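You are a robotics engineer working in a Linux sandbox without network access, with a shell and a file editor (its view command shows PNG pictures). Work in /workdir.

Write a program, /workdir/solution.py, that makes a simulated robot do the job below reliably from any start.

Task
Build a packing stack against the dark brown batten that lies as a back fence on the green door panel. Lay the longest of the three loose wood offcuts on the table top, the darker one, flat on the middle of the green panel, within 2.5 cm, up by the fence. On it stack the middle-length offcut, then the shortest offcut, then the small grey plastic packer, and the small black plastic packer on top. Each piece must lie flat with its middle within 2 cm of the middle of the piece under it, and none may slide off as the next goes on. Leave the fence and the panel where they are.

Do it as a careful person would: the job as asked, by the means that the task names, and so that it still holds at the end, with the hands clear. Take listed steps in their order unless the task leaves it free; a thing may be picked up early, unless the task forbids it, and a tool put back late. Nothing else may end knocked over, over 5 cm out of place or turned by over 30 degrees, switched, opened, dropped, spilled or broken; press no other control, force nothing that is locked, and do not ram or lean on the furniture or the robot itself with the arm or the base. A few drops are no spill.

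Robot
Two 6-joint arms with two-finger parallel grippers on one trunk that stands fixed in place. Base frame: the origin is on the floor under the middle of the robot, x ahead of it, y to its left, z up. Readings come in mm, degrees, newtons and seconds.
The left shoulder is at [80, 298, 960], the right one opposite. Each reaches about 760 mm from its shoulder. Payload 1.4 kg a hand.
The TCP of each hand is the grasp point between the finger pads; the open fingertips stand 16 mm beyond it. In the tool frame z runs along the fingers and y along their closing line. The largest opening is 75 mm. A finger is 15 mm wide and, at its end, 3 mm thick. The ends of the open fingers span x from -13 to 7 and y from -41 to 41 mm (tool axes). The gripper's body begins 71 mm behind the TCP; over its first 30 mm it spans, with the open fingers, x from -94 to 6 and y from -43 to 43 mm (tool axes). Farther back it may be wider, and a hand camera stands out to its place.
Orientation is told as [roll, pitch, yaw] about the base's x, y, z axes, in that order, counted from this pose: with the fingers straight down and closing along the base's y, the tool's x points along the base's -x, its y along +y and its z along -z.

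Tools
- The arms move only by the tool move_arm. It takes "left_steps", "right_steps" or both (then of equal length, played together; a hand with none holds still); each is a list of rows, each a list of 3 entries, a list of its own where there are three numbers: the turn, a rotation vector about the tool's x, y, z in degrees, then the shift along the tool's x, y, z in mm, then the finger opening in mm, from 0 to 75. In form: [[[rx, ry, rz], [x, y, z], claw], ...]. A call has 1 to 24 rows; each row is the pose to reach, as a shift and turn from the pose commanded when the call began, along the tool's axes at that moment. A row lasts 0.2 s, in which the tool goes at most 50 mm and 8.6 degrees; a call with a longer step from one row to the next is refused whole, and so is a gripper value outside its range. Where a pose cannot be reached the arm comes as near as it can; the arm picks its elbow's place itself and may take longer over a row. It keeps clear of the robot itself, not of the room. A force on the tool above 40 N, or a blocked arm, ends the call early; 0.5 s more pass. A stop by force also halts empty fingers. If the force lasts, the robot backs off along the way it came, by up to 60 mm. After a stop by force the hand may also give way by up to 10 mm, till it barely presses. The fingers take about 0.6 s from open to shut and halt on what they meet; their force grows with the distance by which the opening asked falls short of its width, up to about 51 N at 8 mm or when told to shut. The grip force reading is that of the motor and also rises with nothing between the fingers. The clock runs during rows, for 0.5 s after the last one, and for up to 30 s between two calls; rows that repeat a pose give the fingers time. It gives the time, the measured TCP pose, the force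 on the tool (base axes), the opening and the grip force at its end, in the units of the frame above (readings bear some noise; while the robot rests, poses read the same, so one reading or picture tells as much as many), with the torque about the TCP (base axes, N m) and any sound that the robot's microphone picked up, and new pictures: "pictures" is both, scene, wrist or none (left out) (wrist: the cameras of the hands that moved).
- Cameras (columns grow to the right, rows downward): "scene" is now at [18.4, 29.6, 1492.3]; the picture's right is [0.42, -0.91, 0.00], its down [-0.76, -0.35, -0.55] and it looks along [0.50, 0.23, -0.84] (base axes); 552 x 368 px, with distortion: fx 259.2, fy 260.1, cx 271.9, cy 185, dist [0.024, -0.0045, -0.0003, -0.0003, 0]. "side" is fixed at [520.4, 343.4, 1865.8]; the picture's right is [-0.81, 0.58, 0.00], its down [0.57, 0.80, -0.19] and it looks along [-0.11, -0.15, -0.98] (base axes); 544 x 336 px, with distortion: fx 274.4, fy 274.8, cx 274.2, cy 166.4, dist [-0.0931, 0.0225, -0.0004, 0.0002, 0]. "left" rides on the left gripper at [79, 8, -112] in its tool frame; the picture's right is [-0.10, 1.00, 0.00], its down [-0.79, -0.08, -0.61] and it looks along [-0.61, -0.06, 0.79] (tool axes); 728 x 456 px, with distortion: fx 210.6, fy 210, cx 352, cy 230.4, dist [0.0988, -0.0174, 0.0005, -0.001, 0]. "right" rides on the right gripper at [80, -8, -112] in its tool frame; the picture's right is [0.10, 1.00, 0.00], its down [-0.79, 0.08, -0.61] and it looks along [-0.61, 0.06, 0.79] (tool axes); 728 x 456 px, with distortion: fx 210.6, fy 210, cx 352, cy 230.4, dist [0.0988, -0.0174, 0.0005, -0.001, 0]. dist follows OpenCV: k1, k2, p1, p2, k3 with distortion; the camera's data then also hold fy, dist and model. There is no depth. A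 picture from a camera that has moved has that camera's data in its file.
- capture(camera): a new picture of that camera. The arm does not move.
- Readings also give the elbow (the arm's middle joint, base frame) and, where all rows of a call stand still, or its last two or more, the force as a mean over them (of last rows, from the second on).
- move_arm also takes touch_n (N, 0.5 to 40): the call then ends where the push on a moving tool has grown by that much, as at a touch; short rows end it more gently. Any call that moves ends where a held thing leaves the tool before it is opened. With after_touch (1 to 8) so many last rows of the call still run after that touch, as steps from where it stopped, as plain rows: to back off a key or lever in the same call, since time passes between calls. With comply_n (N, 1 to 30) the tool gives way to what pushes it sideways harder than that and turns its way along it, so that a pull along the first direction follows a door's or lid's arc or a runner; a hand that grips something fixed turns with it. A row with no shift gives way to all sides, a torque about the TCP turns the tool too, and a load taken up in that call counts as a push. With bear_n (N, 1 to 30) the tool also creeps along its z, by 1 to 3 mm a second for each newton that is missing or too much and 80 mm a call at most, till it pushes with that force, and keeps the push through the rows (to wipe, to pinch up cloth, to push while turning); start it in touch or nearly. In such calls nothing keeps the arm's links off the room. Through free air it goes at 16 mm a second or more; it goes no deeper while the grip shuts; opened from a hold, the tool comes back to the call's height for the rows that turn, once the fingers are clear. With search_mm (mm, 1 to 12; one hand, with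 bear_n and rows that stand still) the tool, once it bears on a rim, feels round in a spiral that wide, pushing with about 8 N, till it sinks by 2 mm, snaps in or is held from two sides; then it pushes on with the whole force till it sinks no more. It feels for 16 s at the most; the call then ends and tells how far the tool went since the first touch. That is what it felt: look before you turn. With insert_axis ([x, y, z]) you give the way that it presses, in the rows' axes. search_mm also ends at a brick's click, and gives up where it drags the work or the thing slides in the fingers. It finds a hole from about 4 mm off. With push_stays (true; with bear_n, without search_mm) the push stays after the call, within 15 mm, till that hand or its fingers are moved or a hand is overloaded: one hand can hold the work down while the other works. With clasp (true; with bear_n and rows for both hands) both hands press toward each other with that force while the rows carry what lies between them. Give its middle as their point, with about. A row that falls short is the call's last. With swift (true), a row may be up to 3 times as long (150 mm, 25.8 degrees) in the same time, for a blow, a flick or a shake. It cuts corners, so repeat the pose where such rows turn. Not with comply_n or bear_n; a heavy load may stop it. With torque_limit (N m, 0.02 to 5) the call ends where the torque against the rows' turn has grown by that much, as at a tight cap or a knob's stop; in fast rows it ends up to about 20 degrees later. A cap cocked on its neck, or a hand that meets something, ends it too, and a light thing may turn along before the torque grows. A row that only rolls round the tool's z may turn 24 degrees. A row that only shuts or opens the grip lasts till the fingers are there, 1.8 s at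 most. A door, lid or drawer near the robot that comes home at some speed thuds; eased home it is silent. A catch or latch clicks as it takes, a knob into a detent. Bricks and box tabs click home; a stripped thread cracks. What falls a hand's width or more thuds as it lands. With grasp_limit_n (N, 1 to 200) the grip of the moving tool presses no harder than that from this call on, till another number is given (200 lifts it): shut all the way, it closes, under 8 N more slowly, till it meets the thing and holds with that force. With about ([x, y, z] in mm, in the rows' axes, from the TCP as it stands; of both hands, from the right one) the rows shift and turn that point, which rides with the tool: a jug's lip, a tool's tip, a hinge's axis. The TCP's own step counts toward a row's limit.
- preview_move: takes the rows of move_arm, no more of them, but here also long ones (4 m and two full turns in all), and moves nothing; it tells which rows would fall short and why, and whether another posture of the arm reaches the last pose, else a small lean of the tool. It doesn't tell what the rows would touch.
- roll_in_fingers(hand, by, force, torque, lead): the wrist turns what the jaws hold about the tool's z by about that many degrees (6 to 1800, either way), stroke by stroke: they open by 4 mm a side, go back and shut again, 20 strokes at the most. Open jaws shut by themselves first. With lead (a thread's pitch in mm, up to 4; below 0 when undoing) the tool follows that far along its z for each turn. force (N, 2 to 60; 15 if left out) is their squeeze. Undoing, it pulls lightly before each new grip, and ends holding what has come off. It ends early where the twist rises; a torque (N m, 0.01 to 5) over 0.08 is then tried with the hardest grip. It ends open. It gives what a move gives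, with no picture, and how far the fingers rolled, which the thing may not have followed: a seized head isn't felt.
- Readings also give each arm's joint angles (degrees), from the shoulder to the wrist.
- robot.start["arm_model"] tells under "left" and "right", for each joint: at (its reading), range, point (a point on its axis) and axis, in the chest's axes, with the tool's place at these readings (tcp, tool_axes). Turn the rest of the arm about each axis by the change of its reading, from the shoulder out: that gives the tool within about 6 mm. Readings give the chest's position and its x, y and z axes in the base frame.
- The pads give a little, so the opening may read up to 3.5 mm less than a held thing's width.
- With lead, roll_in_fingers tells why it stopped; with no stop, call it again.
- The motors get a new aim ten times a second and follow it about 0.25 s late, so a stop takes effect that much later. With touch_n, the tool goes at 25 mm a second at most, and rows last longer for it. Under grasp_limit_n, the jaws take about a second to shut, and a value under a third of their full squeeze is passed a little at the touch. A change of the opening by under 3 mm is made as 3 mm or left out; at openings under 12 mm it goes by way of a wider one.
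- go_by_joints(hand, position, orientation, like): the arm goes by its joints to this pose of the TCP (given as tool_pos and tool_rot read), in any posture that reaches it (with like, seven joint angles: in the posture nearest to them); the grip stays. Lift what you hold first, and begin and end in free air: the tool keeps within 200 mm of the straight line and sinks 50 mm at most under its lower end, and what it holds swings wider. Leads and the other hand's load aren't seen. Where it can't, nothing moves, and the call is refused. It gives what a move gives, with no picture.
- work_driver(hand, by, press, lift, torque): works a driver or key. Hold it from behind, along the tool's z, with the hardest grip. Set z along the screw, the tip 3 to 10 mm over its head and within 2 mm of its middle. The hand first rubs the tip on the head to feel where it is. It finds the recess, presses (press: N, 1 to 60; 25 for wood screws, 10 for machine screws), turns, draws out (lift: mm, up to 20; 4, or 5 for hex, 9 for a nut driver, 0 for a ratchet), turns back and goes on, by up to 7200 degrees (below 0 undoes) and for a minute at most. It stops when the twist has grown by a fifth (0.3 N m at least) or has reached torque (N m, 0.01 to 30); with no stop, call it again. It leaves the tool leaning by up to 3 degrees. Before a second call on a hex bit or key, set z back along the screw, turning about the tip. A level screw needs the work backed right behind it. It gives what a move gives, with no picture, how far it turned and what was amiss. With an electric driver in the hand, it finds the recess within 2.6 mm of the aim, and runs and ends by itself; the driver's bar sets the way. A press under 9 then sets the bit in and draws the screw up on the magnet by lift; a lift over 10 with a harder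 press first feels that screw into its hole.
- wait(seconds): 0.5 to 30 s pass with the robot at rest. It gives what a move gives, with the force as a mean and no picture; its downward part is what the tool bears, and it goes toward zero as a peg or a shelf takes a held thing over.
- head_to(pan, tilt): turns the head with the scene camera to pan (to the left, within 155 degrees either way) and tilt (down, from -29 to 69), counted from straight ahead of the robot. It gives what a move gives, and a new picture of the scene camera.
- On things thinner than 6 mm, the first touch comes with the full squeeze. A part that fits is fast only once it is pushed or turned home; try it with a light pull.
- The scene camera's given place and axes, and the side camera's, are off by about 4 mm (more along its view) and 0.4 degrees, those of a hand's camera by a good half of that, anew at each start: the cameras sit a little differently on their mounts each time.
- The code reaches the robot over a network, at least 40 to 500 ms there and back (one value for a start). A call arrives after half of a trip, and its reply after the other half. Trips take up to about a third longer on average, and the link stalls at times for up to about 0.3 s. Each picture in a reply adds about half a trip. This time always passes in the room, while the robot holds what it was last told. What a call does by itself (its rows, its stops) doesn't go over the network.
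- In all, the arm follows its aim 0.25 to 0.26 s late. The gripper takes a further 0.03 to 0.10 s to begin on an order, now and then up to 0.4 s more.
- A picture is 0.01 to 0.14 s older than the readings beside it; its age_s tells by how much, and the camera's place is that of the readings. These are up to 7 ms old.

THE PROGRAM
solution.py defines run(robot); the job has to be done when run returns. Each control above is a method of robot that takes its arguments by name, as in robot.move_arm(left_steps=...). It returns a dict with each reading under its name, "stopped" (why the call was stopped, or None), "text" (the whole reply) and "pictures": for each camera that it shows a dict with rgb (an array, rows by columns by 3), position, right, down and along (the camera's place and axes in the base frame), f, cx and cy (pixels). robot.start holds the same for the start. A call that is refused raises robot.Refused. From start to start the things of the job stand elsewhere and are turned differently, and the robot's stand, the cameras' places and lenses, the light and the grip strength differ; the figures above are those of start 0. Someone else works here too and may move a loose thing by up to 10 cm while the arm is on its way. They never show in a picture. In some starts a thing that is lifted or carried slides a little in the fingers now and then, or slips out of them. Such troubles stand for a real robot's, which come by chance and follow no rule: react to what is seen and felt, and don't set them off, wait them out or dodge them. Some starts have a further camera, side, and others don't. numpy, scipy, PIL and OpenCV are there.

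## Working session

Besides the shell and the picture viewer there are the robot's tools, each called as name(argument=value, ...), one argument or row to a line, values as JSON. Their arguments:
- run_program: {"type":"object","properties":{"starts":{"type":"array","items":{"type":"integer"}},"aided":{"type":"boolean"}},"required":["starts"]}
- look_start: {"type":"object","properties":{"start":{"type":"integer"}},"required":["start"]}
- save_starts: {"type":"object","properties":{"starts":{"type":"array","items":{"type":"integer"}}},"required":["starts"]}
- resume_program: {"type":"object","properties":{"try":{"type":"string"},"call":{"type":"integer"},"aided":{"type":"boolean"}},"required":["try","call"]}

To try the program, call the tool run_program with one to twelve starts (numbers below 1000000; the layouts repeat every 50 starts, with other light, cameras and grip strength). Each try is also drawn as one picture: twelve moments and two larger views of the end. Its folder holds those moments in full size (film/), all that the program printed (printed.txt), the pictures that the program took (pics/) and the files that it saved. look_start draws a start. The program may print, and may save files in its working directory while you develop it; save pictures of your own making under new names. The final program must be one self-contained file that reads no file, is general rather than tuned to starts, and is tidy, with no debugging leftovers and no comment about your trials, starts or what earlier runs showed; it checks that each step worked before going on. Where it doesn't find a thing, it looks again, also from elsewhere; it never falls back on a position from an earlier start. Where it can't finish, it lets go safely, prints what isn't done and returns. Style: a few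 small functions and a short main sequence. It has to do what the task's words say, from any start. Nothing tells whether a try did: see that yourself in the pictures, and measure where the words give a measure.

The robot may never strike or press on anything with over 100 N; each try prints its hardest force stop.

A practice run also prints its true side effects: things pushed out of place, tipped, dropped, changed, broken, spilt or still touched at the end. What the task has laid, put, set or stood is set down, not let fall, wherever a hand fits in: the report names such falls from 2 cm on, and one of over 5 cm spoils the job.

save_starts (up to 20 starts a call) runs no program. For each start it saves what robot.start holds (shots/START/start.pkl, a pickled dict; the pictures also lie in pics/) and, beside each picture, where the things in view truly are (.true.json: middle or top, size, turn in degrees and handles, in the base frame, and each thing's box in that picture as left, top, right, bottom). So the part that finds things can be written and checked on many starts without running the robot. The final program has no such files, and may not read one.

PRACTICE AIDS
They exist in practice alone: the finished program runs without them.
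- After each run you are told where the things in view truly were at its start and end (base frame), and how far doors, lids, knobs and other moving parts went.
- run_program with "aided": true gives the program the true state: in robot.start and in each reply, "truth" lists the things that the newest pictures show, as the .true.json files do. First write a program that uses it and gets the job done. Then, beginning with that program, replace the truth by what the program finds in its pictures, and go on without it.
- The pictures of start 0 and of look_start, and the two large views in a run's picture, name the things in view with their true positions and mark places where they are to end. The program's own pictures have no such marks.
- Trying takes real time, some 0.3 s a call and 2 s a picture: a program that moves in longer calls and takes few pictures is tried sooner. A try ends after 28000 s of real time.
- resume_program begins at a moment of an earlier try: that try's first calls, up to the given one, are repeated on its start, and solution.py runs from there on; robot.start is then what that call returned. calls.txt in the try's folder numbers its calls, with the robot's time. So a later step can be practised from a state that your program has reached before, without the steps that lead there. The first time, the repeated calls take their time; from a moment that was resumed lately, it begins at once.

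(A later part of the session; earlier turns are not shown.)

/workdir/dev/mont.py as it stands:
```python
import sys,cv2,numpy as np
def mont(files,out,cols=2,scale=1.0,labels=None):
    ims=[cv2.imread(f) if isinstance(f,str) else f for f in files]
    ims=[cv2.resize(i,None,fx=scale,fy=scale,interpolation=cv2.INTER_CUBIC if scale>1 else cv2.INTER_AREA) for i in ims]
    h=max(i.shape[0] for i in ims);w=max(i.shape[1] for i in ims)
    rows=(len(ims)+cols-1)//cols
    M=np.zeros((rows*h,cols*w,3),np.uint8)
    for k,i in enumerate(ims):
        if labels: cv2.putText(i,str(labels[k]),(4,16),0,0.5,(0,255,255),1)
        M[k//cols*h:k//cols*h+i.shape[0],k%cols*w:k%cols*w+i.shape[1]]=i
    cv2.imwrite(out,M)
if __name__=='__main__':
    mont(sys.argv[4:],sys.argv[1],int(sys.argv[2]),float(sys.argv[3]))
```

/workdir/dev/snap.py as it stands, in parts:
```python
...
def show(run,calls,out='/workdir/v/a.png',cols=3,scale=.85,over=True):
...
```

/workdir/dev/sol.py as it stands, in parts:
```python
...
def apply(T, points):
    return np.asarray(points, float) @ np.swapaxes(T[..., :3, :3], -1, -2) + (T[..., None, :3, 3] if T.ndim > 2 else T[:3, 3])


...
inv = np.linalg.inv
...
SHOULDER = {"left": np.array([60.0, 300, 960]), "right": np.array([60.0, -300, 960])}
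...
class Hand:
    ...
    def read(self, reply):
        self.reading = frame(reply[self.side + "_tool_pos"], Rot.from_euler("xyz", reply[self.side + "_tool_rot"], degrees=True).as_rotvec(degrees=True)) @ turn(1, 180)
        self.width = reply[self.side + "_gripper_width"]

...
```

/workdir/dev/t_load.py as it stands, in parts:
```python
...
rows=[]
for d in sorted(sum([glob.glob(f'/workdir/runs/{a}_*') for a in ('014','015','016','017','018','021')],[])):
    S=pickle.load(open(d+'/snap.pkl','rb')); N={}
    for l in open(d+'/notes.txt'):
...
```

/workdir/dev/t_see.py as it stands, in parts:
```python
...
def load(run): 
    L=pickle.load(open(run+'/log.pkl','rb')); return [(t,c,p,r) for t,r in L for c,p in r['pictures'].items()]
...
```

run_program(
  starts=[107,112,113,114,115,116,117,118,119,120,121,122],
  aided=true,
)

```text
start 107: the program ran to its end; ended at 542 s after 244 calls; force stops 0; side effects: none; picture: runs/022_start107/film.png
truly, at the start (base frame, mm): oak offcut middle [375.0, 252.0, 809.0], turned -90.0 degrees; small door middle [439.0, -76.0, 808.0], turned 60.0 degrees; plywood offcut middle [561.0, 214.0, 809.0], turned -90.0 degrees; pine offcut middle [344.0, -406.0, 809.0], turned -90.0 degrees; packer middle [404.0, -346.0, 805.0], turned -90.0 degrees; packer middle [612.0, -472.0, 805.0], turned -90.0 degrees; first old screw head middle [336.0, -132.0, 851.0], turned to 0.0 degrees (shut 0.0, open 360.0); old batten middle [386.0, -46.0, 833.0], turned 60.0 degrees; sanding block middle [400.0, -542.0, 815.0], turned -160.0 degrees
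truly, at the end (base frame, mm): oak offcut middle [435.0, -74.0, 825.0], turned -120.0 degrees; small door middle [439.0, -76.0, 808.0], turned 60.0 degrees; plywood offcut middle [434.0, -71.0, 844.0], turned -120.0 degrees; pine offcut middle [432.0, -71.0, 863.0], turned 60.0 degrees; packer middle [435.0, -68.0, 878.0], turned -120.0 degrees; packer middle [434.0, -68.0, 888.0], turned 60.0 degrees
truly, parts that move: first old screw head turns from 0 (shut) to 360 (open) degrees: 0 at the start, 0 to 0 on the way, 0 at the end; second old screw head turns from 0 (shut) to 360 (open) degrees: 0 at the start, 0 to 0 on the way, 0 at the end; sandwich press plate turns from 0 (shut) to 100 (open) degrees: -0 at the start, -0 to -0 on the way, -0 at the end
the black packer is not where it should be
The stack is built.

start 112: the program ran to its end; ended at 399 s after 185 calls; force stops 0; side effects: none; picture: runs/022_start112/film.png
truly, at the start (base frame, mm): oak offcut middle [337.0, 358.0, 809.0], turned -90.0 degrees; small door middle [420.0, -30.0, 808.0], turned -162.0 degrees; plywood offcut middle [542.0, 318.0, 809.0], turned -90.0 degrees; pine offcut middle [368.0, -308.0, 809.0], turned -90.0 degrees; packer middle [459.0, -297.0, 805.0], turned -90.0 degrees; packer middle [543.0, -435.0, 805.0], turned -90.0 degrees; second old screw head middle [343.0, -119.0, 851.0], turned to 0.0 degrees (shut 0.0, open 360.0); old batten middle [438.0, -88.0, 833.0], turned -162.0 degrees; sanding block middle [343.0, -510.0, 815.0], turned -160.0 degrees
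truly, at the end (base frame, mm): oak offcut middle [419.0, -32.0, 825.0], turned -163.0 degrees; small door middle [420.0, -30.0, 808.0], turned -162.0 degrees; plywood offcut middle [418.0, -32.0, 844.0], turned -163.0 degrees; pine offcut middle [416.0, -31.0, 863.0], turned -163.0 degrees; packer middle [415.0, -31.0, 878.0], turned -162.0 degrees; packer middle [415.0, -29.0, 888.0], turned 18.0 degrees
truly, parts that move: second old screw head turns from 0 (shut) to 360 (open) degrees: 0 at the start, 0 to 0 on the way, 0 at the end; first old screw head turns from 0 (shut) to 360 (open) degrees: 0 at the start, 0 to 0 on the way, 0 at the end
The stack is built.

start 113: the program ran to its end; ended at 496 s after 212 calls; force stops 0; side effects: none; picture: runs/022_start113/film.png
truly, at the start (base frame, mm): oak offcut middle [257.0, 443.0, 809.0], turned -90.0 degrees; small door middle [367.0, 87.0, 808.0], turned 5.0 degrees; plywood offcut middle [453.0, 374.0, 809.0], turned -90.0 degrees; pine offcut middle [252.0, -97.0, 809.0], turned -90.0 degrees; packer middle [348.0, -245.0, 805.0], turned -90.0 degrees; packer middle [599.0, -261.0, 805.0], turned -90.0 degrees; first old screw head middle [262.0, 140.0, 851.0], turned to -0.0 degrees (shut 0.0, open 360.0); old batten middle [362.0, 148.0, 833.0], turned 5.0 degrees; pot of worktop oil middle [600.0, -50.0, 833.0], turned -90.0 degrees; sanding block middle [300.0, -424.0, 815.0], turned -160.0 degrees
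truly, at the end (base frame, mm): oak offcut middle [366.0, 90.0, 825.0], turned -175.0 degrees; small door middle [367.0, 87.0, 808.0], turned 5.0 degrees; plywood offcut middle [365.0, 90.0, 844.0], turned 5.0 degrees; pine offcut middle [363.0, 91.0, 863.0], turned 5.0 degrees; packer middle [363.0, 87.0, 878.0], turned -175.0 degrees; packer middle [360.0, 88.0, 888.0], turned -175.0 degrees; second old screw head middle [462.0, 156.0, 851.0], turned to 0.0 degrees (shut 0.0, open 360.0); old batten middle [362.0, 148.0, 833.0], turned 5.0 degrees; sanding block middle [300.0, -424.0, 815.0], turned -160.0 degrees
truly, parts that move: first old screw head turns from 0 (shut) to 360 (open) degrees: -0 at the start, -0 to -0 on the way, 0 at the end; second old screw head turns from 0 (shut) to 360 (open) degrees: -0 at the start, -0 to -0 on the way, 0 at the end
the middle offcut is not where it should be
The stack is built.

start 114: the program ran to its end; ended at 456 s after 200 calls; force stops 0; side effects: none; picture: runs/022_start114/film.png
truly, at the start (base frame, mm): oak offcut middle [286.0, 215.0, 809.0], turned -90.0 degrees; small door middle [362.0, -105.0, 808.0], turned -17.0 degrees; plywood offcut middle [382.0, 284.0, 809.0], turned -90.0 degrees; pine offcut middle [324.0, -355.0, 809.0], turned -90.0 degrees; packer middle [444.0, -396.0, 805.0], turned -90.0 degrees; packer middle [605.0, -241.0, 805.0], turned -90.0 degrees; first old screw head middle [284.0, -18.0, 851.0], turned to -0.0 degrees (shut 0.0, open 360.0); old batten middle [380.0, -47.0, 833.0], turned -17.0 degrees; second old screw head middle [475.0, -76.0, 851.0], turned to -0.0 degrees (shut 0.0, open 360.0); sanding block middle [307.0, -510.0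, 815.0], turned -160.0 degrees; pot of worktop oil middle [650.0, -50.0, 833.0], turned -90.0 degrees
truly, at the end (base frame, mm): oak offcut middle [361.0, -100.0, 825.0], turned -17.0 degrees; small door middle [362.0, -105.0, 808.0], turned -17.0 degrees; plywood offcut middle [359.0, -98.0, 844.0], turned 163.0 degrees; pine offcut middle [362.0, -99.0, 863.0], turned 163.0 degrees; packer middle [365.0, -99.0, 878.0], turned 163.0 degrees; packer middle [366.0, -98.0, 888.0], turned 163.0 degrees
truly, parts that move: first old screw head turns from 0 (shut) to 360 (open) degrees: -0 at the start, -0 to -0 on the way, 0 at the end; second old screw head turns from 0 (shut) to 360 (open) degrees: -0 at the start, -0 to -0 on the way, 0 at the end
The stack is built.

start 115: the program ran to its end; ended at 499 s after 214 calls; force stops 0; side effects: none; picture: runs/022_start115/film.png
truly, at the start (base frame, mm): oak offcut middle [331.0, 421.0, 809.0], turned -90.0 degrees; small door middle [393.0, 19.0, 808.0], turned -174.0 degrees; plywood offcut middle [483.0, 418.0, 809.0], turned -90.0 degrees; pine offcut middle [275.0, -217.0, 809.0], turned -90.0 degrees; packer middle [475.0, -189.0, 805.0], turned -90.0 degrees; packer middle [545.0, -209.0, 805.0], turned -90.0 degrees; second old screw head middle [299.0, -52.0, 851.0], turned to -0.0 degrees (shut 0.0, open 360.0); old batten middle [399.0, -42.0, 833.0], turned -174.0 degrees; first old screw head middle [498.0, -32.0, 851.0], turned to -0.0 degrees (shut 0.0, open 360.0); paint pot middle [680.0, 220.0, 833.0], turned -90.0 degrees; sanding block middle [350.0, -362.0, 815.0], turned -160.0 degrees; pot of worktop oil middle [650.0, 0.0, 833.0], turned -90.0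 degrees
truly, at the end (base frame, mm): oak offcut middle [388.0, 17.0, 825.0], turned -175.0 degrees; small door middle [393.0, 19.0, 808.0], turned -174.0 degrees; plywood offcut middle [387.0, 17.0, 844.0], turned -175.0 degrees; pine offcut middle [390.0, 15.0, 863.0], turned -175.0 degrees; packer middle [391.0, 15.0, 878.0], turned -176.0 degrees; packer middle [390.0, 13.0, 888.0], turned -176.0 degrees; sanding block middle [350.0, -362.0, 815.0], turned -160.0 degrees
truly, parts that move: second old screw head turns from 0 (shut) to 360 (open) degrees: -0 at the start, -0 to -0 on the way, 0 at the end; first old screw head turns from 0 (shut) to 360 (open) degrees: -0 at the start, -0 to -0 on the way, 0 at the end
the short offcut is not where it should be
The stack is built.

start 116: the program ran to its end; ended at 597 s after 260 calls; force stops 0; side effects: none; picture: runs/022_start116/film.png
truly, at the start (base frame, mm): oak offcut middle [408.0, 434.0, 809.0], turned -90.0 degrees; small door middle [489.0, 81.0, 808.0], turned -171.0 degrees; plywood offcut middle [626.0, 375.0, 809.0], turned -90.0 degrees; pine offcut middle [371.0, -210.0, 809.0], turned -90.0 degrees; packer middle [587.0, -304.0, 805.0], turned -90.0 degrees; packer middle [663.0, -287.0, 805.0], turned -90.0 degrees; second old screw head middle [400.0, 5.0, 851.0], turned to 0.0 degrees (shut 0.0, open 360.0); old batten middle [499.0, 21.0, 833.0], turned -171.0 degrees; sanding block middle [450.0, -401.0, 815.0], turned -160.0 degrees
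truly, at the end (base frame, mm): oak offcut middle [489.0, 77.0, 825.0], turned -171.0 degrees; small door middle [489.0, 81.0, 808.0], turned -171.0 degrees; plywood offcut middle [488.0, 78.0, 844.0], turned -171.0 degrees; pine offcut middle [487.0, 79.0, 863.0], turned 9.0 degrees; packer middle [487.0, 79.0, 878.0], turned -171.0 degrees; packer middle [486.0, 80.0, 888.0], turned -171.0 degrees
truly, parts that move: second old screw head turns from 0 (shut) to 360 (open) degrees: 0 at the start, 0 to 0 on the way, 0 at the end; first old screw head turns from 0 (shut) to 360 (open) degrees: 0 at the start, 0 to 0 on the way, 0 at the end
the long offcut is not where it should be
The stack is built.

start 117: the program ran to its end; ended at 748 s after 284 calls; force stops 1, the hardest at 40 N; side effects: none; picture: runs/022_start117/film.png
truly, at the start (base frame, mm): oak offcut middle [443.0, 328.0, 809.0], turned -90.0 degrees; small door middle [429.0, 38.0, 808.0], turned -155.0 degrees; plywood offcut middle [503.0, 335.0, 809.0], turned -90.0 degrees; pine offcut middle [418.0, -235.0, 809.0], turned -90.0 degrees; packer middle [564.0, -208.0, 805.0], turned -90.0 degrees; packer middle [614.0, -196.0, 805.0], turned -90.0 degrees; second old screw head middle [363.0, -59.0, 851.0], turned to 0.0 degrees (shut 0.0, open 360.0); old batten middle [454.0, -18.0, 833.0], turned -155.0 degrees; sanding block middle [400.0, -450.0, 815.0], turned -160.0 degrees
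truly, at the end (base frame, mm): oak offcut middle [430.0, 35.0, 825.0], turned -155.0 degrees; small door middle [429.0, 38.0, 808.0], turned -155.0 degrees; plywood offcut middle [432.0, 37.0, 844.0], turned -155.0 degrees; pine offcut middle [432.0, 35.0, 863.0], turned -156.0 degrees; packer middle [429.0, 33.0, 878.0], turned -155.0 degrees; packer middle [428.0, 31.0, 888.0], turned -155.0 degrees
truly, parts that move: second old screw head turns from 0 (shut) to 360 (open) degrees: 0 at the start, 0 to 0 on the way, 0 at the end; first old screw head turns from 0 (shut) to 360 (open) degrees: 0 at the start, 0 to 0 on the way, 0 at the end
the right arm stopped: stopped in row 3 (right hand): the held thing left the tool; the commanded pose is now the measured one
the right arm stopped: stopped in row 1 (right hand): the force on the tool passed its limit at 40 N (the readings are from after the stop); the commanded pose is now the measured one
The stack is built.

start 118: the program ran to its end; ended at 413 s after 202 calls; force stops 0; side effects: none; picture: runs/022_start118/film.png
truly, at the start (base frame, mm): oak offcut middle [446.0, 276.0, 809.0], turned -90.0 degrees; small door middle [425.0, -89.0, 808.0], turned 88.0 degrees; plywood offcut middle [552.0, 237.0, 809.0], turned -90.0 degrees; pine offcut middle [407.0, -343.0, 809.0], turned -90.0 degrees; packer middle [518.0, -374.0, 805.0], turned -90.0 degrees; packer middle [726.0, -326.0, 805.0], turned -90.0 degrees; first old screw head middle [360.0, -187.0, 851.0], turned to 0.0 degrees (shut 0.0, open 360.0); old batten middle [364.0, -87.0, 833.0], turned 88.0 degrees; second old screw head middle [368.0, 13.0, 851.0], turned to 0.0 degrees (shut 0.0, open 360.0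); sanding block middle [400.0, -540.0, 815.0], turned -160.0 degrees; pot of worktop oil middle [700.0, -50.0, 833.0], turned -90.0 degrees
truly, at the end (base frame, mm): oak offcut middle [421.0, -92.0, 825.0], turned 88.0 degrees; small door middle [425.0, -89.0, 808.0], turned 88.0 degrees; plywood offcut middle [421.0, -91.0, 844.0], turned -92.0 degrees; pine offcut middle [421.0, -91.0, 863.0], turned -92.0 degrees; packer middle [419.0, -92.0, 878.0], turned -92.0 degrees; packer middle [419.0, -91.0, 888.0], turned -92.0 degrees
truly, parts that move: first old screw head turns from 0 (shut) to 360 (open) degrees: 0 at the start, 0 to 0 on the way, -0 at the end; second old screw head turns from 0 (shut) to 360 (open) degrees: 0 at the start, 0 to 0 on the way, -0 at the end
The stack is built.

start 119: the program ran to its end; ended at 786 s after 316 calls; force stops 0; side effects: none; picture: runs/022_start119/film.png
truly, at the start (base frame, mm): oak offcut middle [554.0, 216.0, 809.0], turned -90.0 degrees; small door middle [643.0, -26.0, 808.0], turned 13.0 degrees; plywood offcut middle [700.0, 335.0, 809.0], turned -90.0 degrees; pine offcut middle [515.0, -300.0, 809.0], turned -90.0 degrees; packer middle [703.0, -367.0, 805.0], turned -90.0 degrees; packer middle [778.0, -312.0, 805.0], turned -90.0 degrees; back door lever middle [-11.0, 586.0, 1021.0], turned to -0.0 degrees (shut 0.0, open 40.0); old batten middle [629.0, 33.0, 833.0], turned 13.0 degrees; sanding block middle [600.0, -508.0, 815.0], turned -160.0 degrees
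truly, at the end (base frame, mm): oak offcut middle [645.0, -23.0, 825.0], turned 13.0 degrees; small door middle [643.0, -26.0, 808.0], turned 13.0 degrees; plywood offcut middle [643.0, -22.0, 844.0], turned -166.0 degrees; pine offcut middle [644.0, -22.0, 863.0], turned -166.0 degrees; packer middle [648.0, -21.0, 878.0], turned 14.0 degrees; packer middle [754.0, -316.0, 805.0], turned -90.0 degrees; sanding block middle [600.0, -508.0, 815.0], turned -160.0 degrees; first old screw head middle [532.0, 10.0, 851.0], turned to 0.0 degrees (shut 0.0, open 360.0); pot of worktop oil middle [900.0, -150.0, 833.0], turned -90.0 degrees; old batten middle [629.0, 33.0, 833.0], turned 13.0 degrees
truly, parts that move: back door lever turns from 0 (shut) to 40 (open) degrees: -0 at the start, -0 to -0 on the way, -0 at the end; first old screw head turns from 0 (shut) to 360 (open) degrees: 0 at the start, 0 to 0 on the way, 0 at the end; second old screw head turns from 0 (shut) to 360 (open) degrees: 0 at the start, 0 to 0 on the way, 0 at the end
the right arm stopped: stopped in row 1 (right hand): the held thing left the tool; the commanded pose is now the measured one
the black packer is not where it should be
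ns)
  File "solution.py", line 1150, in call
    if _time.time() - _T0 > _LIMIT or len(_LOG) > 900: raise _Stop()
                                                       ^^^^^^^^^^^^^
<run_path>._Stop

start 120: the program ran to its end; ended at 641 s after 270 calls; force stops 0; side effects: none; picture: runs/022_start120/film.png
truly, at the start (base frame, mm): oak offcut middle [455.0, 305.0, 809.0], turned -90.0 degrees; small door middle [473.0, -49.0, 808.0], turned 109.0 degrees; plywood offcut middle [530.0, 236.0, 809.0], turned -90.0 degrees; pine offcut middle [364.0, -331.0, 809.0], turned -90.0 degrees; packer middle [686.0, -257.0, 805.0], turned -90.0 degrees; packer middle [780.0, -256.0, 805.0], turned -90.0 degrees; first old screw head middle [449.0, -164.0, 851.0], turned to 0.0 degrees (shut 0.0, open 360.0); old batten middle [415.0, -69.0, 833.0], turned 109.0 degrees; second old screw head middle [382.0, 25.0, 851.0], turned to 0.0 degrees (shut 0.0, open 360.0); sanding block middle [499.0, -510.0, 815.0], turned -160.0 degrees
truly, at the end (base frame, mm): oak offcut middle [471.0, -53.0, 825.0], turned 109.0 degrees; small door middle [473.0, -49.0, 808.0], turned 109.0 degrees; plywood offcut middle [472.0, -51.0, 844.0], turned 109.0 degrees; pine offcut middle [469.0, -51.0, 863.0], turned 109.0 degrees; packer middle [469.0, -51.0, 878.0], turned -71.0 degrees; packer middle [780.0, -256.0, 805.0], turned -90.0 degrees; old batten middle [415.0, -69.0, 833.0], turned 109.0 degrees; second old screw head middle [382.0, 25.0, 851.0], turned to 0.0 degrees (shut 0.0, open 360.0); pot of worktop oil middle [750.0, -50.0, 833.0], turned -90.0 degrees; paint pot middle [780.0, 170.0, 833.0], turned -90.0 degrees
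truly, parts that move: first old screw head turns from 0 (shut) to 360 (open) degrees: 0 at the start, 0 to 0 on the way, 0 at the end; second old screw head turns from 0 (shut) to 360 (open) degrees: 0 at the start, 0 to 0 on the way, 0 at the end
the right arm stopped: stopped in row 13 (right hand): the held thing left the tool; the commanded pose is now the measured one
the right arm stopped: stopped in row 5 (right hand): the held thing left the tool; the commanded pose is now the measured one
the grey packer is not where it should be
^^^
  File "solution.py", line 1150, in call
    if _time.time() - _T0 > _LIMIT or len(_LOG) > 900: raise _Stop()
                                                       ^^^^^^^^^^^^^
<run_path>._Stop

start 121: the program ran to its end; ended at 556 s after 250 calls; force stops 0; side effects: none; picture: runs/022_start121/film.png
truly, at the start (base frame, mm): oak offcut middle [413.0, 475.0, 809.0], turned -90.0 degrees; small door middle [438.0, 137.0, 808.0], turned -139.0 degrees; plywood offcut middle [516.0, 511.0, 809.0], turned -90.0 degrees; pine offcut middle [410.0, -147.0, 809.0], turned -90.0 degrees; packer middle [525.0, -180.0, 805.0], turned -90.0 degrees; packer middle [622.0, -225.0, 805.0], turned -90.0 degrees; old batten middle [478.0, 91.0, 833.0], turned -139.0 degrees; sanding block middle [400.0, -324.0, 815.0], turned -160.0 degrees
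truly, at the end (base frame, mm): oak offcut middle [437.0, 134.0, 825.0], turned 41.0 degrees; small door middle [438.0, 137.0, 808.0], turned -139.0 degrees; plywood offcut middle [435.0, 135.0, 844.0], turned -139.0 degrees; pine offcut middle [437.0, 134.0, 863.0], turned -139.0 degrees; packer middle [439.0, 133.0, 878.0], turned -139.0 degrees; packer middle [439.0, 133.0, 888.0], turned -139.0 degrees; sanding block middle [400.0, -324.0, 815.0], turned -160.0 degrees
truly, parts that move: second old screw head turns from 0 (shut) to 360 (open) degrees: 0 at the start, 0 to 0 on the way, -0 at the end; first old screw head turns from 0 (shut) to 360 (open) degrees: 0 at the start, 0 to 0 on the way, -0 at the end
the long offcut is not where it should be
The stack is built.

start 122: the program ran to its end; ended at 606 s after 222 calls; force stops 0; side effects: none; picture: runs/022_start122/film.png
truly, at the start (base frame, mm): oak offcut middle [417.0, 283.0, 809.0], turned -90.0 degrees; small door middle [516.0, -54.0, 808.0], turned 9.0 degrees; plywood offcut middle [626.0, 184.0, 809.0], turned -90.0 degrees; pine offcut middle [413.0, -333.0, 809.0], turned -90.0 degrees; packer middle [487.0, -317.0, 805.0], turned -90.0 degrees; packer middle [764.0, -301.0, 805.0], turned -90.0 degrees; first old screw head middle [408.0, -9.0, 851.0], turned to -0.0 degrees (shut 0.0, open 360.0); old batten middle [507.0, 6.0, 833.0], turned 9.0 degrees; sanding block middle [450.0, -531.0, 815.0], turned -160.0 degrees
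truly, at the end (base frame, mm): oak offcut middle [520.0, -53.0, 825.0], turned 9.0 degrees; small door middle [516.0, -54.0, 808.0], turned 9.0 degrees; plywood offcut middle [520.0, -53.0, 844.0], turned 9.0 degrees; pine offcut middle [446.0, -302.0, 809.0], turned -97.0 degrees; packer middle [529.0, -313.0, 805.0], turned -47.0 degrees; packer middle [764.0, -301.0, 805.0], turned -90.0 degrees
truly, parts that move: first old screw head turns from 0 (shut) to 360 (open) degrees: -0 at the start, -0 to -0 on the way, 0 at the end; second old screw head turns from 0 (shut) to 360 (open) degrees: -0 at the start, -0 to -0 on the way, 0 at the end
the left arm stopped: stopped in row 13 (left hand): the held thing left the tool; the commanded pose is now the measured one
the middle offcut is not where it should be
the right arm stopped: stopped in row 5 (right hand): the held thing left the tool; the commanded pose is now the measured one
the right arm stopped: stopped in row 7 (right hand): the held thing left the tool; the commanded pose is now the measured one
ns)
  File "solution.py", line 1150, in call
    if _time.time() - _T0 > _LIMIT or len(_LOG) > 900: raise _Stop()
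                                                       ^^^^^^^^^^^^^
<run_path>._Stop
```

```bash
cd /workdir/dev; export OMP_NUM_THREADS=1 OPENBLAS_NUM_THREADS=1; grep -h "real time" /workdir/runs/022_*/notes.txt | awk '{printf "%d ", $5}'; echo; grep -B16 -A4 "STOPPED.*force on" /workdir/runs/022_start117/notes.txt | cut -c1-135; python snap.py 022_start117 | tail -14 | cut -c1-100; for s in 119 120 122; do echo == $s; grep -E "TROUBLE|moves|find_all|LAID|pulled" /workdir/runs/022_start$s/notes.txt | tail -9 | cut -c1-125; done
```

```text
1761 1291 1826 1370 1819 2060 2337 1314 2400 2401 1790 2522 
[148 400] settle [ 0.3 -5.2 34.6] 0.57 lead [ 0.4  1.2 -5.3]
[149 404] settle [-0.5  1.5 -0.3] 0.38 lead [ 0.   1.5 -2.7]
[150 404] look right 0.76 [ 568.6 -212.2  852.1] [ 0.5 -0.2  0.1] [-6.8 -8.5  0.2] 4.55
[150 404] spot grey packer [ 0.1 -0.1  0. ] 91.04 [1.47, -0.16, -0.15]
[150 404] aim 3.56 [ 569.8 -215.   820.2] 64.00
[150 404] settle [-0.8  2.7 14.9] 0.53 lead [ 0.7  0.3 -2.8]
[151 409] settle [ 1.3 -1.5  1.3] 0.34 lead [-1.3  0.2 -7.5]
[151 409] settle [ 1.3 -1.5 15.3] 0.34 lead [-1.3  0.2 -7.5]
[152 410] settle [ 0.2  0.3 -0.3] 0.19 lead [-1.9  0.2 -7.6]
[153 410] look right 0.75 [ 569.5 -213.1  823. ] [-0.2  0.4  0.6] [-6.9 -8.   0.8] 4.58
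[153 410] spot grey packer [ 0.1 -0.   0. ] 90.93 [1.33, -0.11, -0.18]
[153 410] settle [-0.4  2.4  3.4] 0.14 lead [-1.5 -1.5 -7.7]
[154 414] settle [ 1.7 -0.4  3.1] 0.50 lead [ -3.3  -1.1 -11.1]
[155 416] settle [ 2.4 -0.   2.5] 0.76 lead [ -5.9  -0.7 -13.7]
[156 417] settle [2.3 1.1 2.3] 0.55 lead [ -7.   -1.6 -14.2]
[157 418] grasp at [ 2.  -0.   1.9] 0.56
[159 420] STOPPED stopped in row 1 (right hand): the force on the tool passed its limit at 40 N (the readings are from after the stop);
[159 420] TROUBLE the right arm stopped: stopped in row 1 (right hand): the force on the tool passed its limit at 40 N (the readings ar
[162 424] look right 0.59 [ 575.1 -213.   916.8] [-0.7  1.2 -1.5] [-7.6 -6.9 -0.6] 4.41
[169 445] look left 0.71 [ 298.7  313.  1068.5] [ 2.4 -2.   3.1] [ 0.3 -6.9 -7.8] 4.81
[169 445] look left 0.68 [ 469.7  310.5 1050.9] [-1.7  0.9 -1.1] [-1.5 -5.7 -8.8] 5.05
112  pin[432,35,863,-156,0]
130  pac[575,-207,805,-89,0] pac[612,-195,805,-89,0]
153  pac[612,-195,805,-90,0]
162  pac[604,-206,805,-87,0] pac[647,-194,805,-84,0]
193  pac[548,-219,805,-86,0] pac[649,-194,805,-85,0]
207  pac[546,-219,830,-86,1]
210  pac[432,31,907,-155,1]
216  pac[429,33,895,-155,0]
223  pac[429,33,878,-155,0]
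239  pac[547,-192,805,-87,0]
257  pac[546,-192,831,-87,1]
260  pac[430,30,918,-156,2]
262  pac[428,31,905,-156,0]
269  pac[428,31,888,-155,0]
== 119
[221 547] pulled [-138.9    1.6   -0.6] 9.26
[224 551] moves grey packer [(inf, 'left', False), (3.5, 'right', False)]
[266 627] LAID grey packer [655.9 -13.9 878. ] True
[266 627] moves black packer [(inf, 'left', False), (inf, 'right', False), (inf, 'left', True), (17.6, 'right', True)]
[276 656] pulled [-193.5  -50.4  -11.3] 8.70
[279 660] TROUBLE the black packer is not where it should be
[298 719] find_all black packer [ 779.2 -310.8  805. ] 90.52 0.00 2.12 other form 0.00
[298 719] moves black packer [(inf, 'left', False), (inf, 'right', False), (inf, 'left', True), (17.0, 'right', True)]
[315 784] pulled [-194.3  -52.2   -9.6] 5.60
== 120
[160 382] find_all short offcut [ 382.1 -287.5  809.5] 58.23 0.00 1.84 other form 0.82
[160 382] moves short offcut [(inf, 'left', False), (0.5, 'right', False)]
[193 462] LAID short offcut [467.8 -46.  863.5] True
[193 462] moves grey packer [(inf, 'left', False), (inf, 'right', False), (inf, 'left', True), (6.0, 'right', True)]
[201 477] TROUBLE the grey packer is not where it should be
[220 530] find_all grey packer [ 730.  -162.1  805. ] 89.70 0.00 1.89 other form 0.00
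[220 530] moves grey packer [(inf, 'left', False), (inf, 'right', False), (inf, 'left', True), (10.2, 'right', True)]
[235 588] pulled [-155.9  -90.7   -1.4] 6.07
[238 591] moves grey packer [(inf, 'left', False), (1.2, 'right', False)]
== 122
[149 404] LAID middle offcut [526.3 -54.8 844.5] True
[149 404] moves short offcut [(inf, 'left', False), (0.9, 'right', False)]
[168 440] TROUBLE the right arm stopped: stopped in row 5 (right hand): the held thing left the tool; the commanded pose is n
[187 492] find_all short offcut [ 412.2 -331.9  809.5] 87.55 0.00 1.79 other form 0.85
[187 492] moves short offcut [(inf, 'left', False), (0.9, 'right', False)]
[204 552] TROUBLE the right arm stopped: stopped in row 7 (right hand): the held thing left the tool; the commanded pose is n
[222 606] find_all short offcut [ 450.5 -301.4  809.5] 82.99 0.00 1.83 other form 0.79
[222 606] find_all grey packer [ 532.8 -312.6  805. ] 131.63 0.00 1.51 other form 0.00
[222 606] moves short offcut [(inf, 'left', False), (1.6, 'right', False)]
```

```bash
cd /workdir/dev; export OMP_NUM_THREADS=1 OPENBLAS_NUM_THREADS=1; awk -F'[[ ]' '$2>=126 && $2<=148' /workdir/runs/022_start117/notes.txt | grep -vE "look |settle" | cut -c1-135; echo; awk -F'[[ ]' '$2>=266' /workdir/runs/022_start119/notes.txt | grep -vE "check|panel|look left"| cut -c1-125 | head -52; python -c "
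import snap; snap.show('022_start119',[268,271,279,301,305,318],cols=3)"
```

```text
[127 302] STOPPED stopped in row 3 (right hand): the held thing left the tool; the commanded pose is now the measured one
[127 302] TROUBLE the right arm stopped: stopped in row 3 (right hand): the held thing left the tool; the commanded pose is now the mea
[145 363] find_all grey packer [ 571.  -209.9  805. ] 91.19 0.00 1.62 other form 0.00
[145 363] check short offcut [430.9  31.  863.5] 1.94
[145 363] check block [ 396.1 -451.5  815. ] 0.93
[145 363] check black packer [ 607.2 -198.1  805. ] 1.64
[145 363] check grey packer [ 571.1 -209.9  805. ] 1.61
[145 363] shades [0.25, 0.35, 0.34, 0.3, 0.4, 0.56]
[145 363] panel [428.4  34.3 808. ] -155.57 bench [ 272.2 -630.3] [922.2 619.7]
[145 363] moves grey packer [(inf, 'left', False), (4.4, 'right', False)]
[145 363] aim 3.56 [ 569.8 -214.9  820.2] 64.00
[148 400] spot grey packer [-0.  -0.1  0. ] 91.18 [1.44, -0.13]
[148 400] aim 3.57 [ 569.7 -214.9  820.2] 64.00

[266 627] look right 0.67 [645.4 -16.8 966.6] [-0.6  0.1  1.1] [ 3.8  4.5 -4.5] 1.87
[266 627] spot grey packer [4.1 1.1 0. ] -166.30 [1.69]
[266 627] LAID grey packer [655.9 -13.9 878. ] True
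[266 627] moves black packer [(inf, 'left', False), (inf, 'right', False), (inf, 'left', True), (17.6, 'right', True)]
[266 627] aim 0.06 [ 775.5 -310.3  818.4] 0.00
[269 637] look right 0.69 [ 778.7 -310.1  891.6] [ 3.  -3.5 -1.9] [ 8.6  3.1 -7. ] 2.22
[269 637] spot black packer [ 0.2 -0.6  0. ] 90.33 [1.51, -0.15]
[269 637] aim 0.00 [ 775.7 -310.9  818.4] 0.00
[269 637] settle [ 6.  -2.8 39.3] 0.76 lead [ -3.1  -0.2 -13.2]
[270 642] settle [-2.7  0.4 -5.9] 0.66 lead [ -2.4   0.5 -11.9]
[271 643] settle [ 1.2 -0.1  0.9] 0.28 lead [ 0.2  0.5 -4.2]
[272 643] look right 0.78 [ 778.5 -311.5  851.8] [-0.  -2.  -1.1] [ 8.6  1.1 -8.1] 2.18
[272 643] spot black packer [ 0.1 -0.2  0. ] 90.25 [1.18, -0.18]
[272 643] aim 0.00 [ 775.8 -311.1  818.4] 0.00
[272 643] settle [ 2.7 -2.4 15.3] 0.29 lead [-1.4  1.  -4.7]
[273 646] settle [0.7 0.1 1.2] 0.31 lead [ -3.9   0.7 -13.9]
[274 649] pressed [16.4 -0.5 -0.9] way [-193.4  -51.     0. ] lead [-19.    1.4 -54.5]
[276 656] pulled [-193.5  -50.4  -11.3] 8.70
[279 660] look right 0.73 [ 582.3 -360.7  888.7] [-1.8  1.2  0.6] [ 7.6  2.7 -7.9] 1.86
[279 660] spot black packer [184.   48.2   0. ] 90.41 [0.14, 0.72, 0.29, 0.36]
[279 660] TROUBLE the black packer is not where it should be
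[282 665] look right 0.77 [ 580.6 -358.7  921.6] [-0.5 -0.7  0.6] [ 7.2  2.  -7.3] 1.83
[296 706] look right 0.57 [ 302.1 -314.4 1073.1] [-6.8  2.8  8. ] [-3.   4.9  4.8] 1.06
[296 706] look right 0.71 [ 462.7 -312.  1058.7] [ 3.  -1.8 -0.8] [-0.1  3.1  4. ] 1.22
[298 719] find_all black packer [ 779.2 -310.8  805. ] 90.52 0.00 2.12 other form 0.00
[298 719] moves black packer [(inf, 'left', False), (inf, 'right', False), (inf, 'left', True), (17.0, 'right', True)]
[298 719] aim 0.00 [ 766.8 -309.7  818.4] 0.00
[301 756] look right 0.68 [ 768.1 -306.8  887.1] [ 7.4  0.6 -7.3] [ 8.7  3.7 -5.4] 2.14
[301 756] spot black packer [0.4 0.6 0. ] 90.01 [1.46, 0.21, -0.09]
[301 756] aim 0.00 [ 767.2 -308.9  818.4] 0.00
[301 756] settle [ 8.3  2.8 29.4] 1.26 lead [-1.3 -2.9 -8.7]
[302 761] settle [ 0.2 -1.9  0.6] 0.08 lead [-2.2 -0.8 -9.6]
[303 762] settle [-0.7 -0.  -2.8] 0.24 lead [-1.   0.2 -4.6]
[304 763] settle [-1.   0.4 -2.1] 0.41 lead [ 1.9 -0.3  3.7]
[305 764] settle [-0.8 -0.  -1.8] 0.32 lead [ 2.8 -0.3  6.5]
[307 766] look right 0.73 [ 768.8 -307.2  851.2] [-0.3 -2.7 -1.7] [ 8.5  1.  -7.1] 2.08
[307 766] spot black packer [-0.1 -0.1  0. ] 89.93 [1.55]
[307 766] aim 0.00 [ 767.  -309.   818.4] 0.00
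[307 766] settle [ 1.5 -1.  14.2] 0.51 lead [ 1.3 -2.   6.3]
[308 770] settle [-1.5 -2.2  0.6] 0.09 lead [ -1.2   1.3 -11. ]
[309 772] settle [-0.9 -0.2 -3.8] 0.37 lead [-0.3  1.4 -7.1]
[310 773] settle [ 0.2  0.3 -1.8] 0.08 lead [1.9 0.9 8.1]
[311 774] settle [ 0.2  0.1 -1.9] 0.08 lead [0.9 0.8 9.3]
[313 778] pressed [ 9.5 -0.3  2. ] way [-193.4  -52.3    0. ] lead [ -8.4   0.9 -33.1]
[315 784] pulled [-194.3  -52.2   -9.6] 5.60
[316 785] Traceback (most recent call last):
[316 785] real time 2400.46
```

View /workdir/v/a.png

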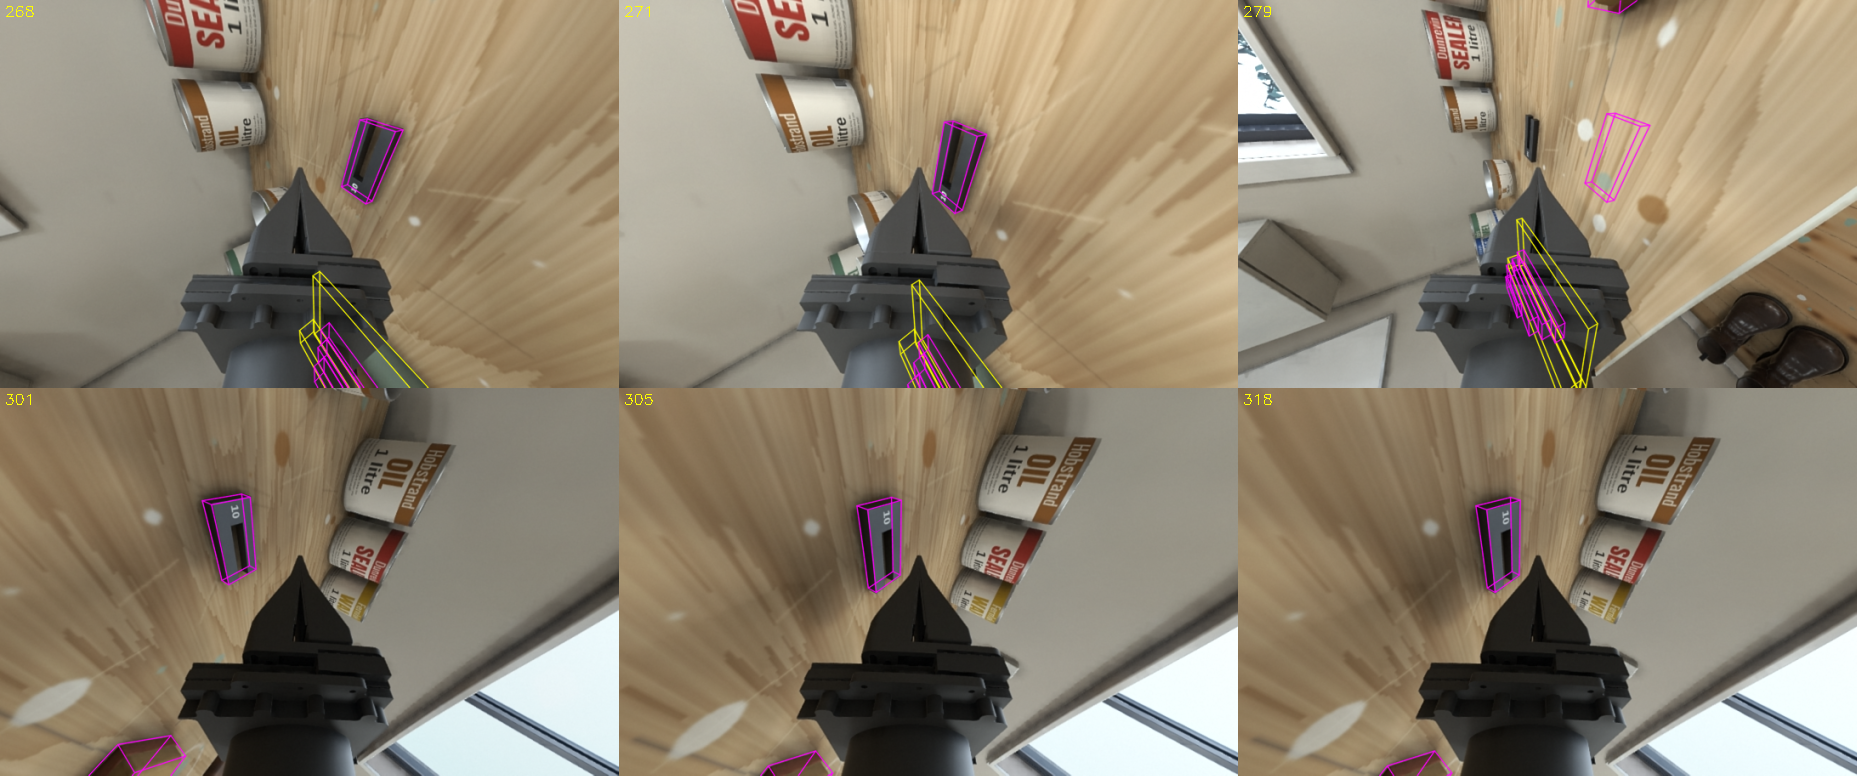

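```bash
cd /workdir/dev; export OMP_NUM_THREADS=1 OPENBLAS_NUM_THREADS=1; cat > t_slide.py <<'EOF'
import glob,pickle,sys,re,sol
from sol import *
KEY={'long':'oak','middle':'ply','short':'pin','grey':'pac','black':'pac'}
num=lambda s:[float(x) for x in re.findall(r'-?\d+\.?\d*',s)]
out=[]
for d in sorted(sum([glob.glob(f'/workdir/runs/{a}_*') for a in sys.argv[1:]],[])):
    N=open(d+'/notes.txt').read().split('\n')
    if not any('pressed' in l for l in N): continue
    S=pickle.load(open(d+'/snap.pkl','rb'))
    for i,l in enumerate(N):
        if '] pressed' not in l: continue
        v=num(l); c=v[0]; way=np.array(v[5:7]); name=' '.join(next(x for x in N[i::-1] if '] moves' in x).split()[3:5])
        b=[s for s in S if s['call']<=c][-1]; A=[s for s in S if s['call']>c]
        if name not in b['pieces'] or not A: continue
        P=b['pieces'][name]; key=KEY[name.split()[0]]
        t0=min((t for t in b['truth'] if t['name'][:3]==key),key=lambda t:np.linalg.norm(P[:3,3]-t['centre']))
        old={tuple(np.round(t['centre'])) for s in S if s['call']<=c for t in s['truth'] if t is not t0 and np.linalg.norm(np.subtract(t['centre'],t0['centre']))>4}
        t1=next((t for s in A for t in s['truth'] if t['name'][:3]==key and t['centre'][2]<815 and tuple(np.round(t['centre'])) not in old),None)
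        moved=np.subtract(t1['centre'],t0['centre'])[:2]@way/np.linalg.norm(way) if t1 else np.nan
        tip=apply(inv(P)@b['pose'],[0,0,15]); tilt=np.degrees(np.arccos(-b['pose'][2,2]))
        pl=num(N[i+1]) if 'pulled' in N[i+1] else [0]*6
        out.append((key,round(tilt),'%s %s r%d tilt %d %s way %d moved %.0f out %.0f lead %.0f sank %.0f turn %.0f'%(d[14:].replace('_start',':'),key,np.linalg.norm(P[:2,3]-SHOULDER[b['side']][:2]),round(tilt),'hook' if np.hypot(*tip[:2])>16 else 'top ',np.linalg.norm(way),moved,np.hypot(*v[2:4]),v[10],pl[4],pl[5])))
for o in sorted(out): print(o[2])
EOF
python t_slide.py 013 014 015 016 017 018 021 022 | awk '$2=="pac" || $10<0.7*$8'
```

```text
Traceback (most recent call last):
  File "/workdir/dev/t_slide.py", line 16, in <module>
    t0=min((t for t in b['truth'] if t['name'][:3]==key),key=lambda t:np.linalg.norm(P[:3,3]-t['centre']))
ValueError: min() iterable argument is empty
```

```bash
cd /workdir/dev; export OMP_NUM_THREADS=1 OPENBLAS_NUM_THREADS=1; sed -i "s/t0=min((t for t in b\['truth'\] if/t0=min((t for s in S[::-1] if s['call']<=c for t in s['truth'] if/" t_slide.py; python t_slide.py 014 015 016 017 018 021 022 > /tmp/sl.txt; wc -l < /tmp/sl.txt;  awk '$2=="pac" || $10<0.7*$8' /tmp/sl.txt
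```

```text
72
018:61 pac r521 tilt 7 top  way 40 moved nan out 2 lead -20 sank -0 turn 4
018:55 pac r431 tilt 10 hook way 60 moved nan out 0 lead -19 sank -4 turn 6
022:121 pac r575 tilt 24 hook way 80 moved 78 out 7 lead -17 sank 0 turn 6
014:26 pac r578 tilt 25 top  way 178 moved 166 out 18 lead -40 sank -1 turn 9
014:7 pac r573 tilt 25 hook way 100 moved 96 out 1 lead -32 sank -3 turn 8
015:14 pac r548 tilt 25 hook way 60 moved 58 out 6 lead -12 sank -1 turn 4
015:16 pac r532 tilt 25 hook way 60 moved 59 out 2 lead -30 sank -1 turn 7
015:16 pac r583 tilt 25 hook way 99 moved 97 out 4 lead -21 sank -0 turn 6
015:17 pac r562 tilt 25 hook way 80 moved 76 out 2 lead -34 sank -0 turn 8
015:21 pac r578 tilt 25 hook way 80 moved 76 out 4 lead -24 sank -0 turn 7
015:24 pac r593 tilt 25 hook way 99 moved 100 out 6 lead -18 sank -3 turn 6
016:32 pac r570 tilt 25 hook way 79 moved 79 out 6 lead -14 sank -0 turn 5
016:69 pac r540 tilt 25 hook way 39 moved 39 out 2 lead -29 sank -1 turn 7
018:57 pac r571 tilt 25 hook way 99 moved 94 out 0 lead -33 sank -4 turn 8
018:64 pac r552 tilt 25 hook way 60 moved 58 out 4 lead -20 sank -2 turn 6
018:66 pac r515 tilt 25 hook way 59 moved 132 out 3 lead -20 sank -0 turn 6
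018:66 pac r532 tilt 25 hook way 60 moved 57 out 1 lead -31 sank -1 turn 8
021:100 pac r519 tilt 25 hook way 160 moved 159 out 1 lead -31 sank 2 turn 9
021:106 pac r562 tilt 25 hook way 60 moved 60 out 6 lead -19 sank -2 turn 6
022:113 pac r538 tilt 25 hook way 39 moved 40 out 3 lead -24 sank -0 turn 6
022:114 pac r559 tilt 25 hook way 80 moved 77 out 2 lead -27 sank -3 turn 7
022:116 pac r534 tilt 25 hook way 60 moved 57 out 1 lead -29 sank -2 turn 7
022:117 pac r547 tilt 25 top  way 60 moved 57 out 12 lead -21 sank -2 turn 7
018:51 pac r556 tilt 26 top  way 19 moved -66 out 13 lead -21 sank -2 turn 7
016:33 pac r600 tilt 34 hook way 180 moved 179 out 4 lead -24 sank -1 turn 7
018:66 pac r608 tilt 34 hook way 140 moved 139 out 7 lead -33 sank -2 turn 8
021:102 pac r604 tilt 34 hook way 120 moved 121 out 4 lead -35 sank -2 turn 8
014:2 pac r614 tilt 35 hook way 120 moved 120 out 6 lead -13 sank 0 turn 5
014:4 pac r640 tilt 35 hook way 139 moved 142 out 7 lead -26 sank -4 turn 7
014:5 pac r601 tilt 35 hook way 120 moved 119 out 5 lead -17 sank 2 turn 5
016:70 pac r621 tilt 35 hook way 120 moved 122 out 6 lead -24 sank -1 turn 7
018:52 pac r609 tilt 35 hook way 120 moved 122 out 6 lead -28 sank -3 turn 7
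018:55 pac r589 tilt 35 hook way 100 moved 100 out 5 lead -34 sank -3 turn 8
018:61 pac r607 tilt 35 hook way 119 moved 120 out 8 lead -24 sank -3 turn 6
021:104 pac r636 tilt 35 hook way 140 moved 138 out 6 lead -21 sank -5 turn 6
021:105 pac r594 tilt 35 hook way 100 moved 101 out 8 lead -20 sank -0 turn 6
021:111 pac r613 tilt 35 hook way 119 moved 120 out 8 lead -16 sank -0 turn 6
022:107 pac r610 tilt 35 hook way 119 moved 119 out 5 lead -21 sank -2 turn 6
022:116 pac r611 tilt 35 hook way 140 moved 140 out 6 lead -17 sank 0 turn 6
022:117 pac r592 tilt 35 hook way 101 moved 100 out 7 lead -25 sank -2 turn 7
014:11 pac r612 tilt 36 hook way 119 moved 120 out 9 lead -26 sank 1 turn 7
014:19 pac r658 tilt 43 hook way 140 moved 142 out 10 lead -26 sank -0 turn 7
015:18 pac r662 tilt 43 hook way 160 moved 168 out 13 lead -34 sank -4 turn 7
016:29 pac r653 tilt 43 hook way 139 moved 141 out 11 lead -27 sank -2 turn 7
016:58 pac r658 tilt 43 hook way 159 moved 162 out 7 lead -18 sank -2 turn 6
016:69 pac r647 tilt 43 hook way 140 moved 140 out 6 lead -13 sank 0 turn 5
018:54 pac r659 tilt 43 hook way 139 moved 142 out 11 lead -25 sank 1 turn 7
021:106 pac r661 tilt 43 hook way 179 moved 179 out 6 lead -16 sank 0 turn 5
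022:119 pac r654 tilt 43 hook way 140 moved 140 out 10 lead -41 sank -1 turn 9
022:120 pac r684 tilt 49 hook way 179 moved 180 out 9 lead -19 sank -1 turn 6
016:8 pac r678 tilt 50 hook way 180 moved 184 out 13 lead -26 sank 2 turn 6
021:100 pac r644 tilt 50 hook way 200 moved 203 out 9 lead -20 sank 5 turn 6
021:108 pac r666 tilt 50 hook way 180 moved 184 out 12 lead -30 sank -2 turn 7
022:118 pac r674 tilt 50 hook way 159 moved 165 out 11 lead -38 sank -1 turn 8
015:22 pac r710 tilt 55 hook way 199 moved 208 out 12 lead -40 sank 1 turn 9
014:19 pac r709 tilt 56 hook way 200 moved 225 out 13 lead -35 sank 1 turn 8
014:19 pac r731 tilt 56 top  way 199 moved 21 out 10 lead -29 sank -11 turn 5
016:69 pac r720 tilt 56 top  way 200 moved 188 out 14 lead -38 sank -3 turn 8
016:70 pac r714 tilt 56 hook way 199 moved 200 out 9 lead -26 sank 2 turn 6
022:119 pac r728 tilt 56 top  way 200 moved 9 out 16 lead -54 sank -11 turn 9
```

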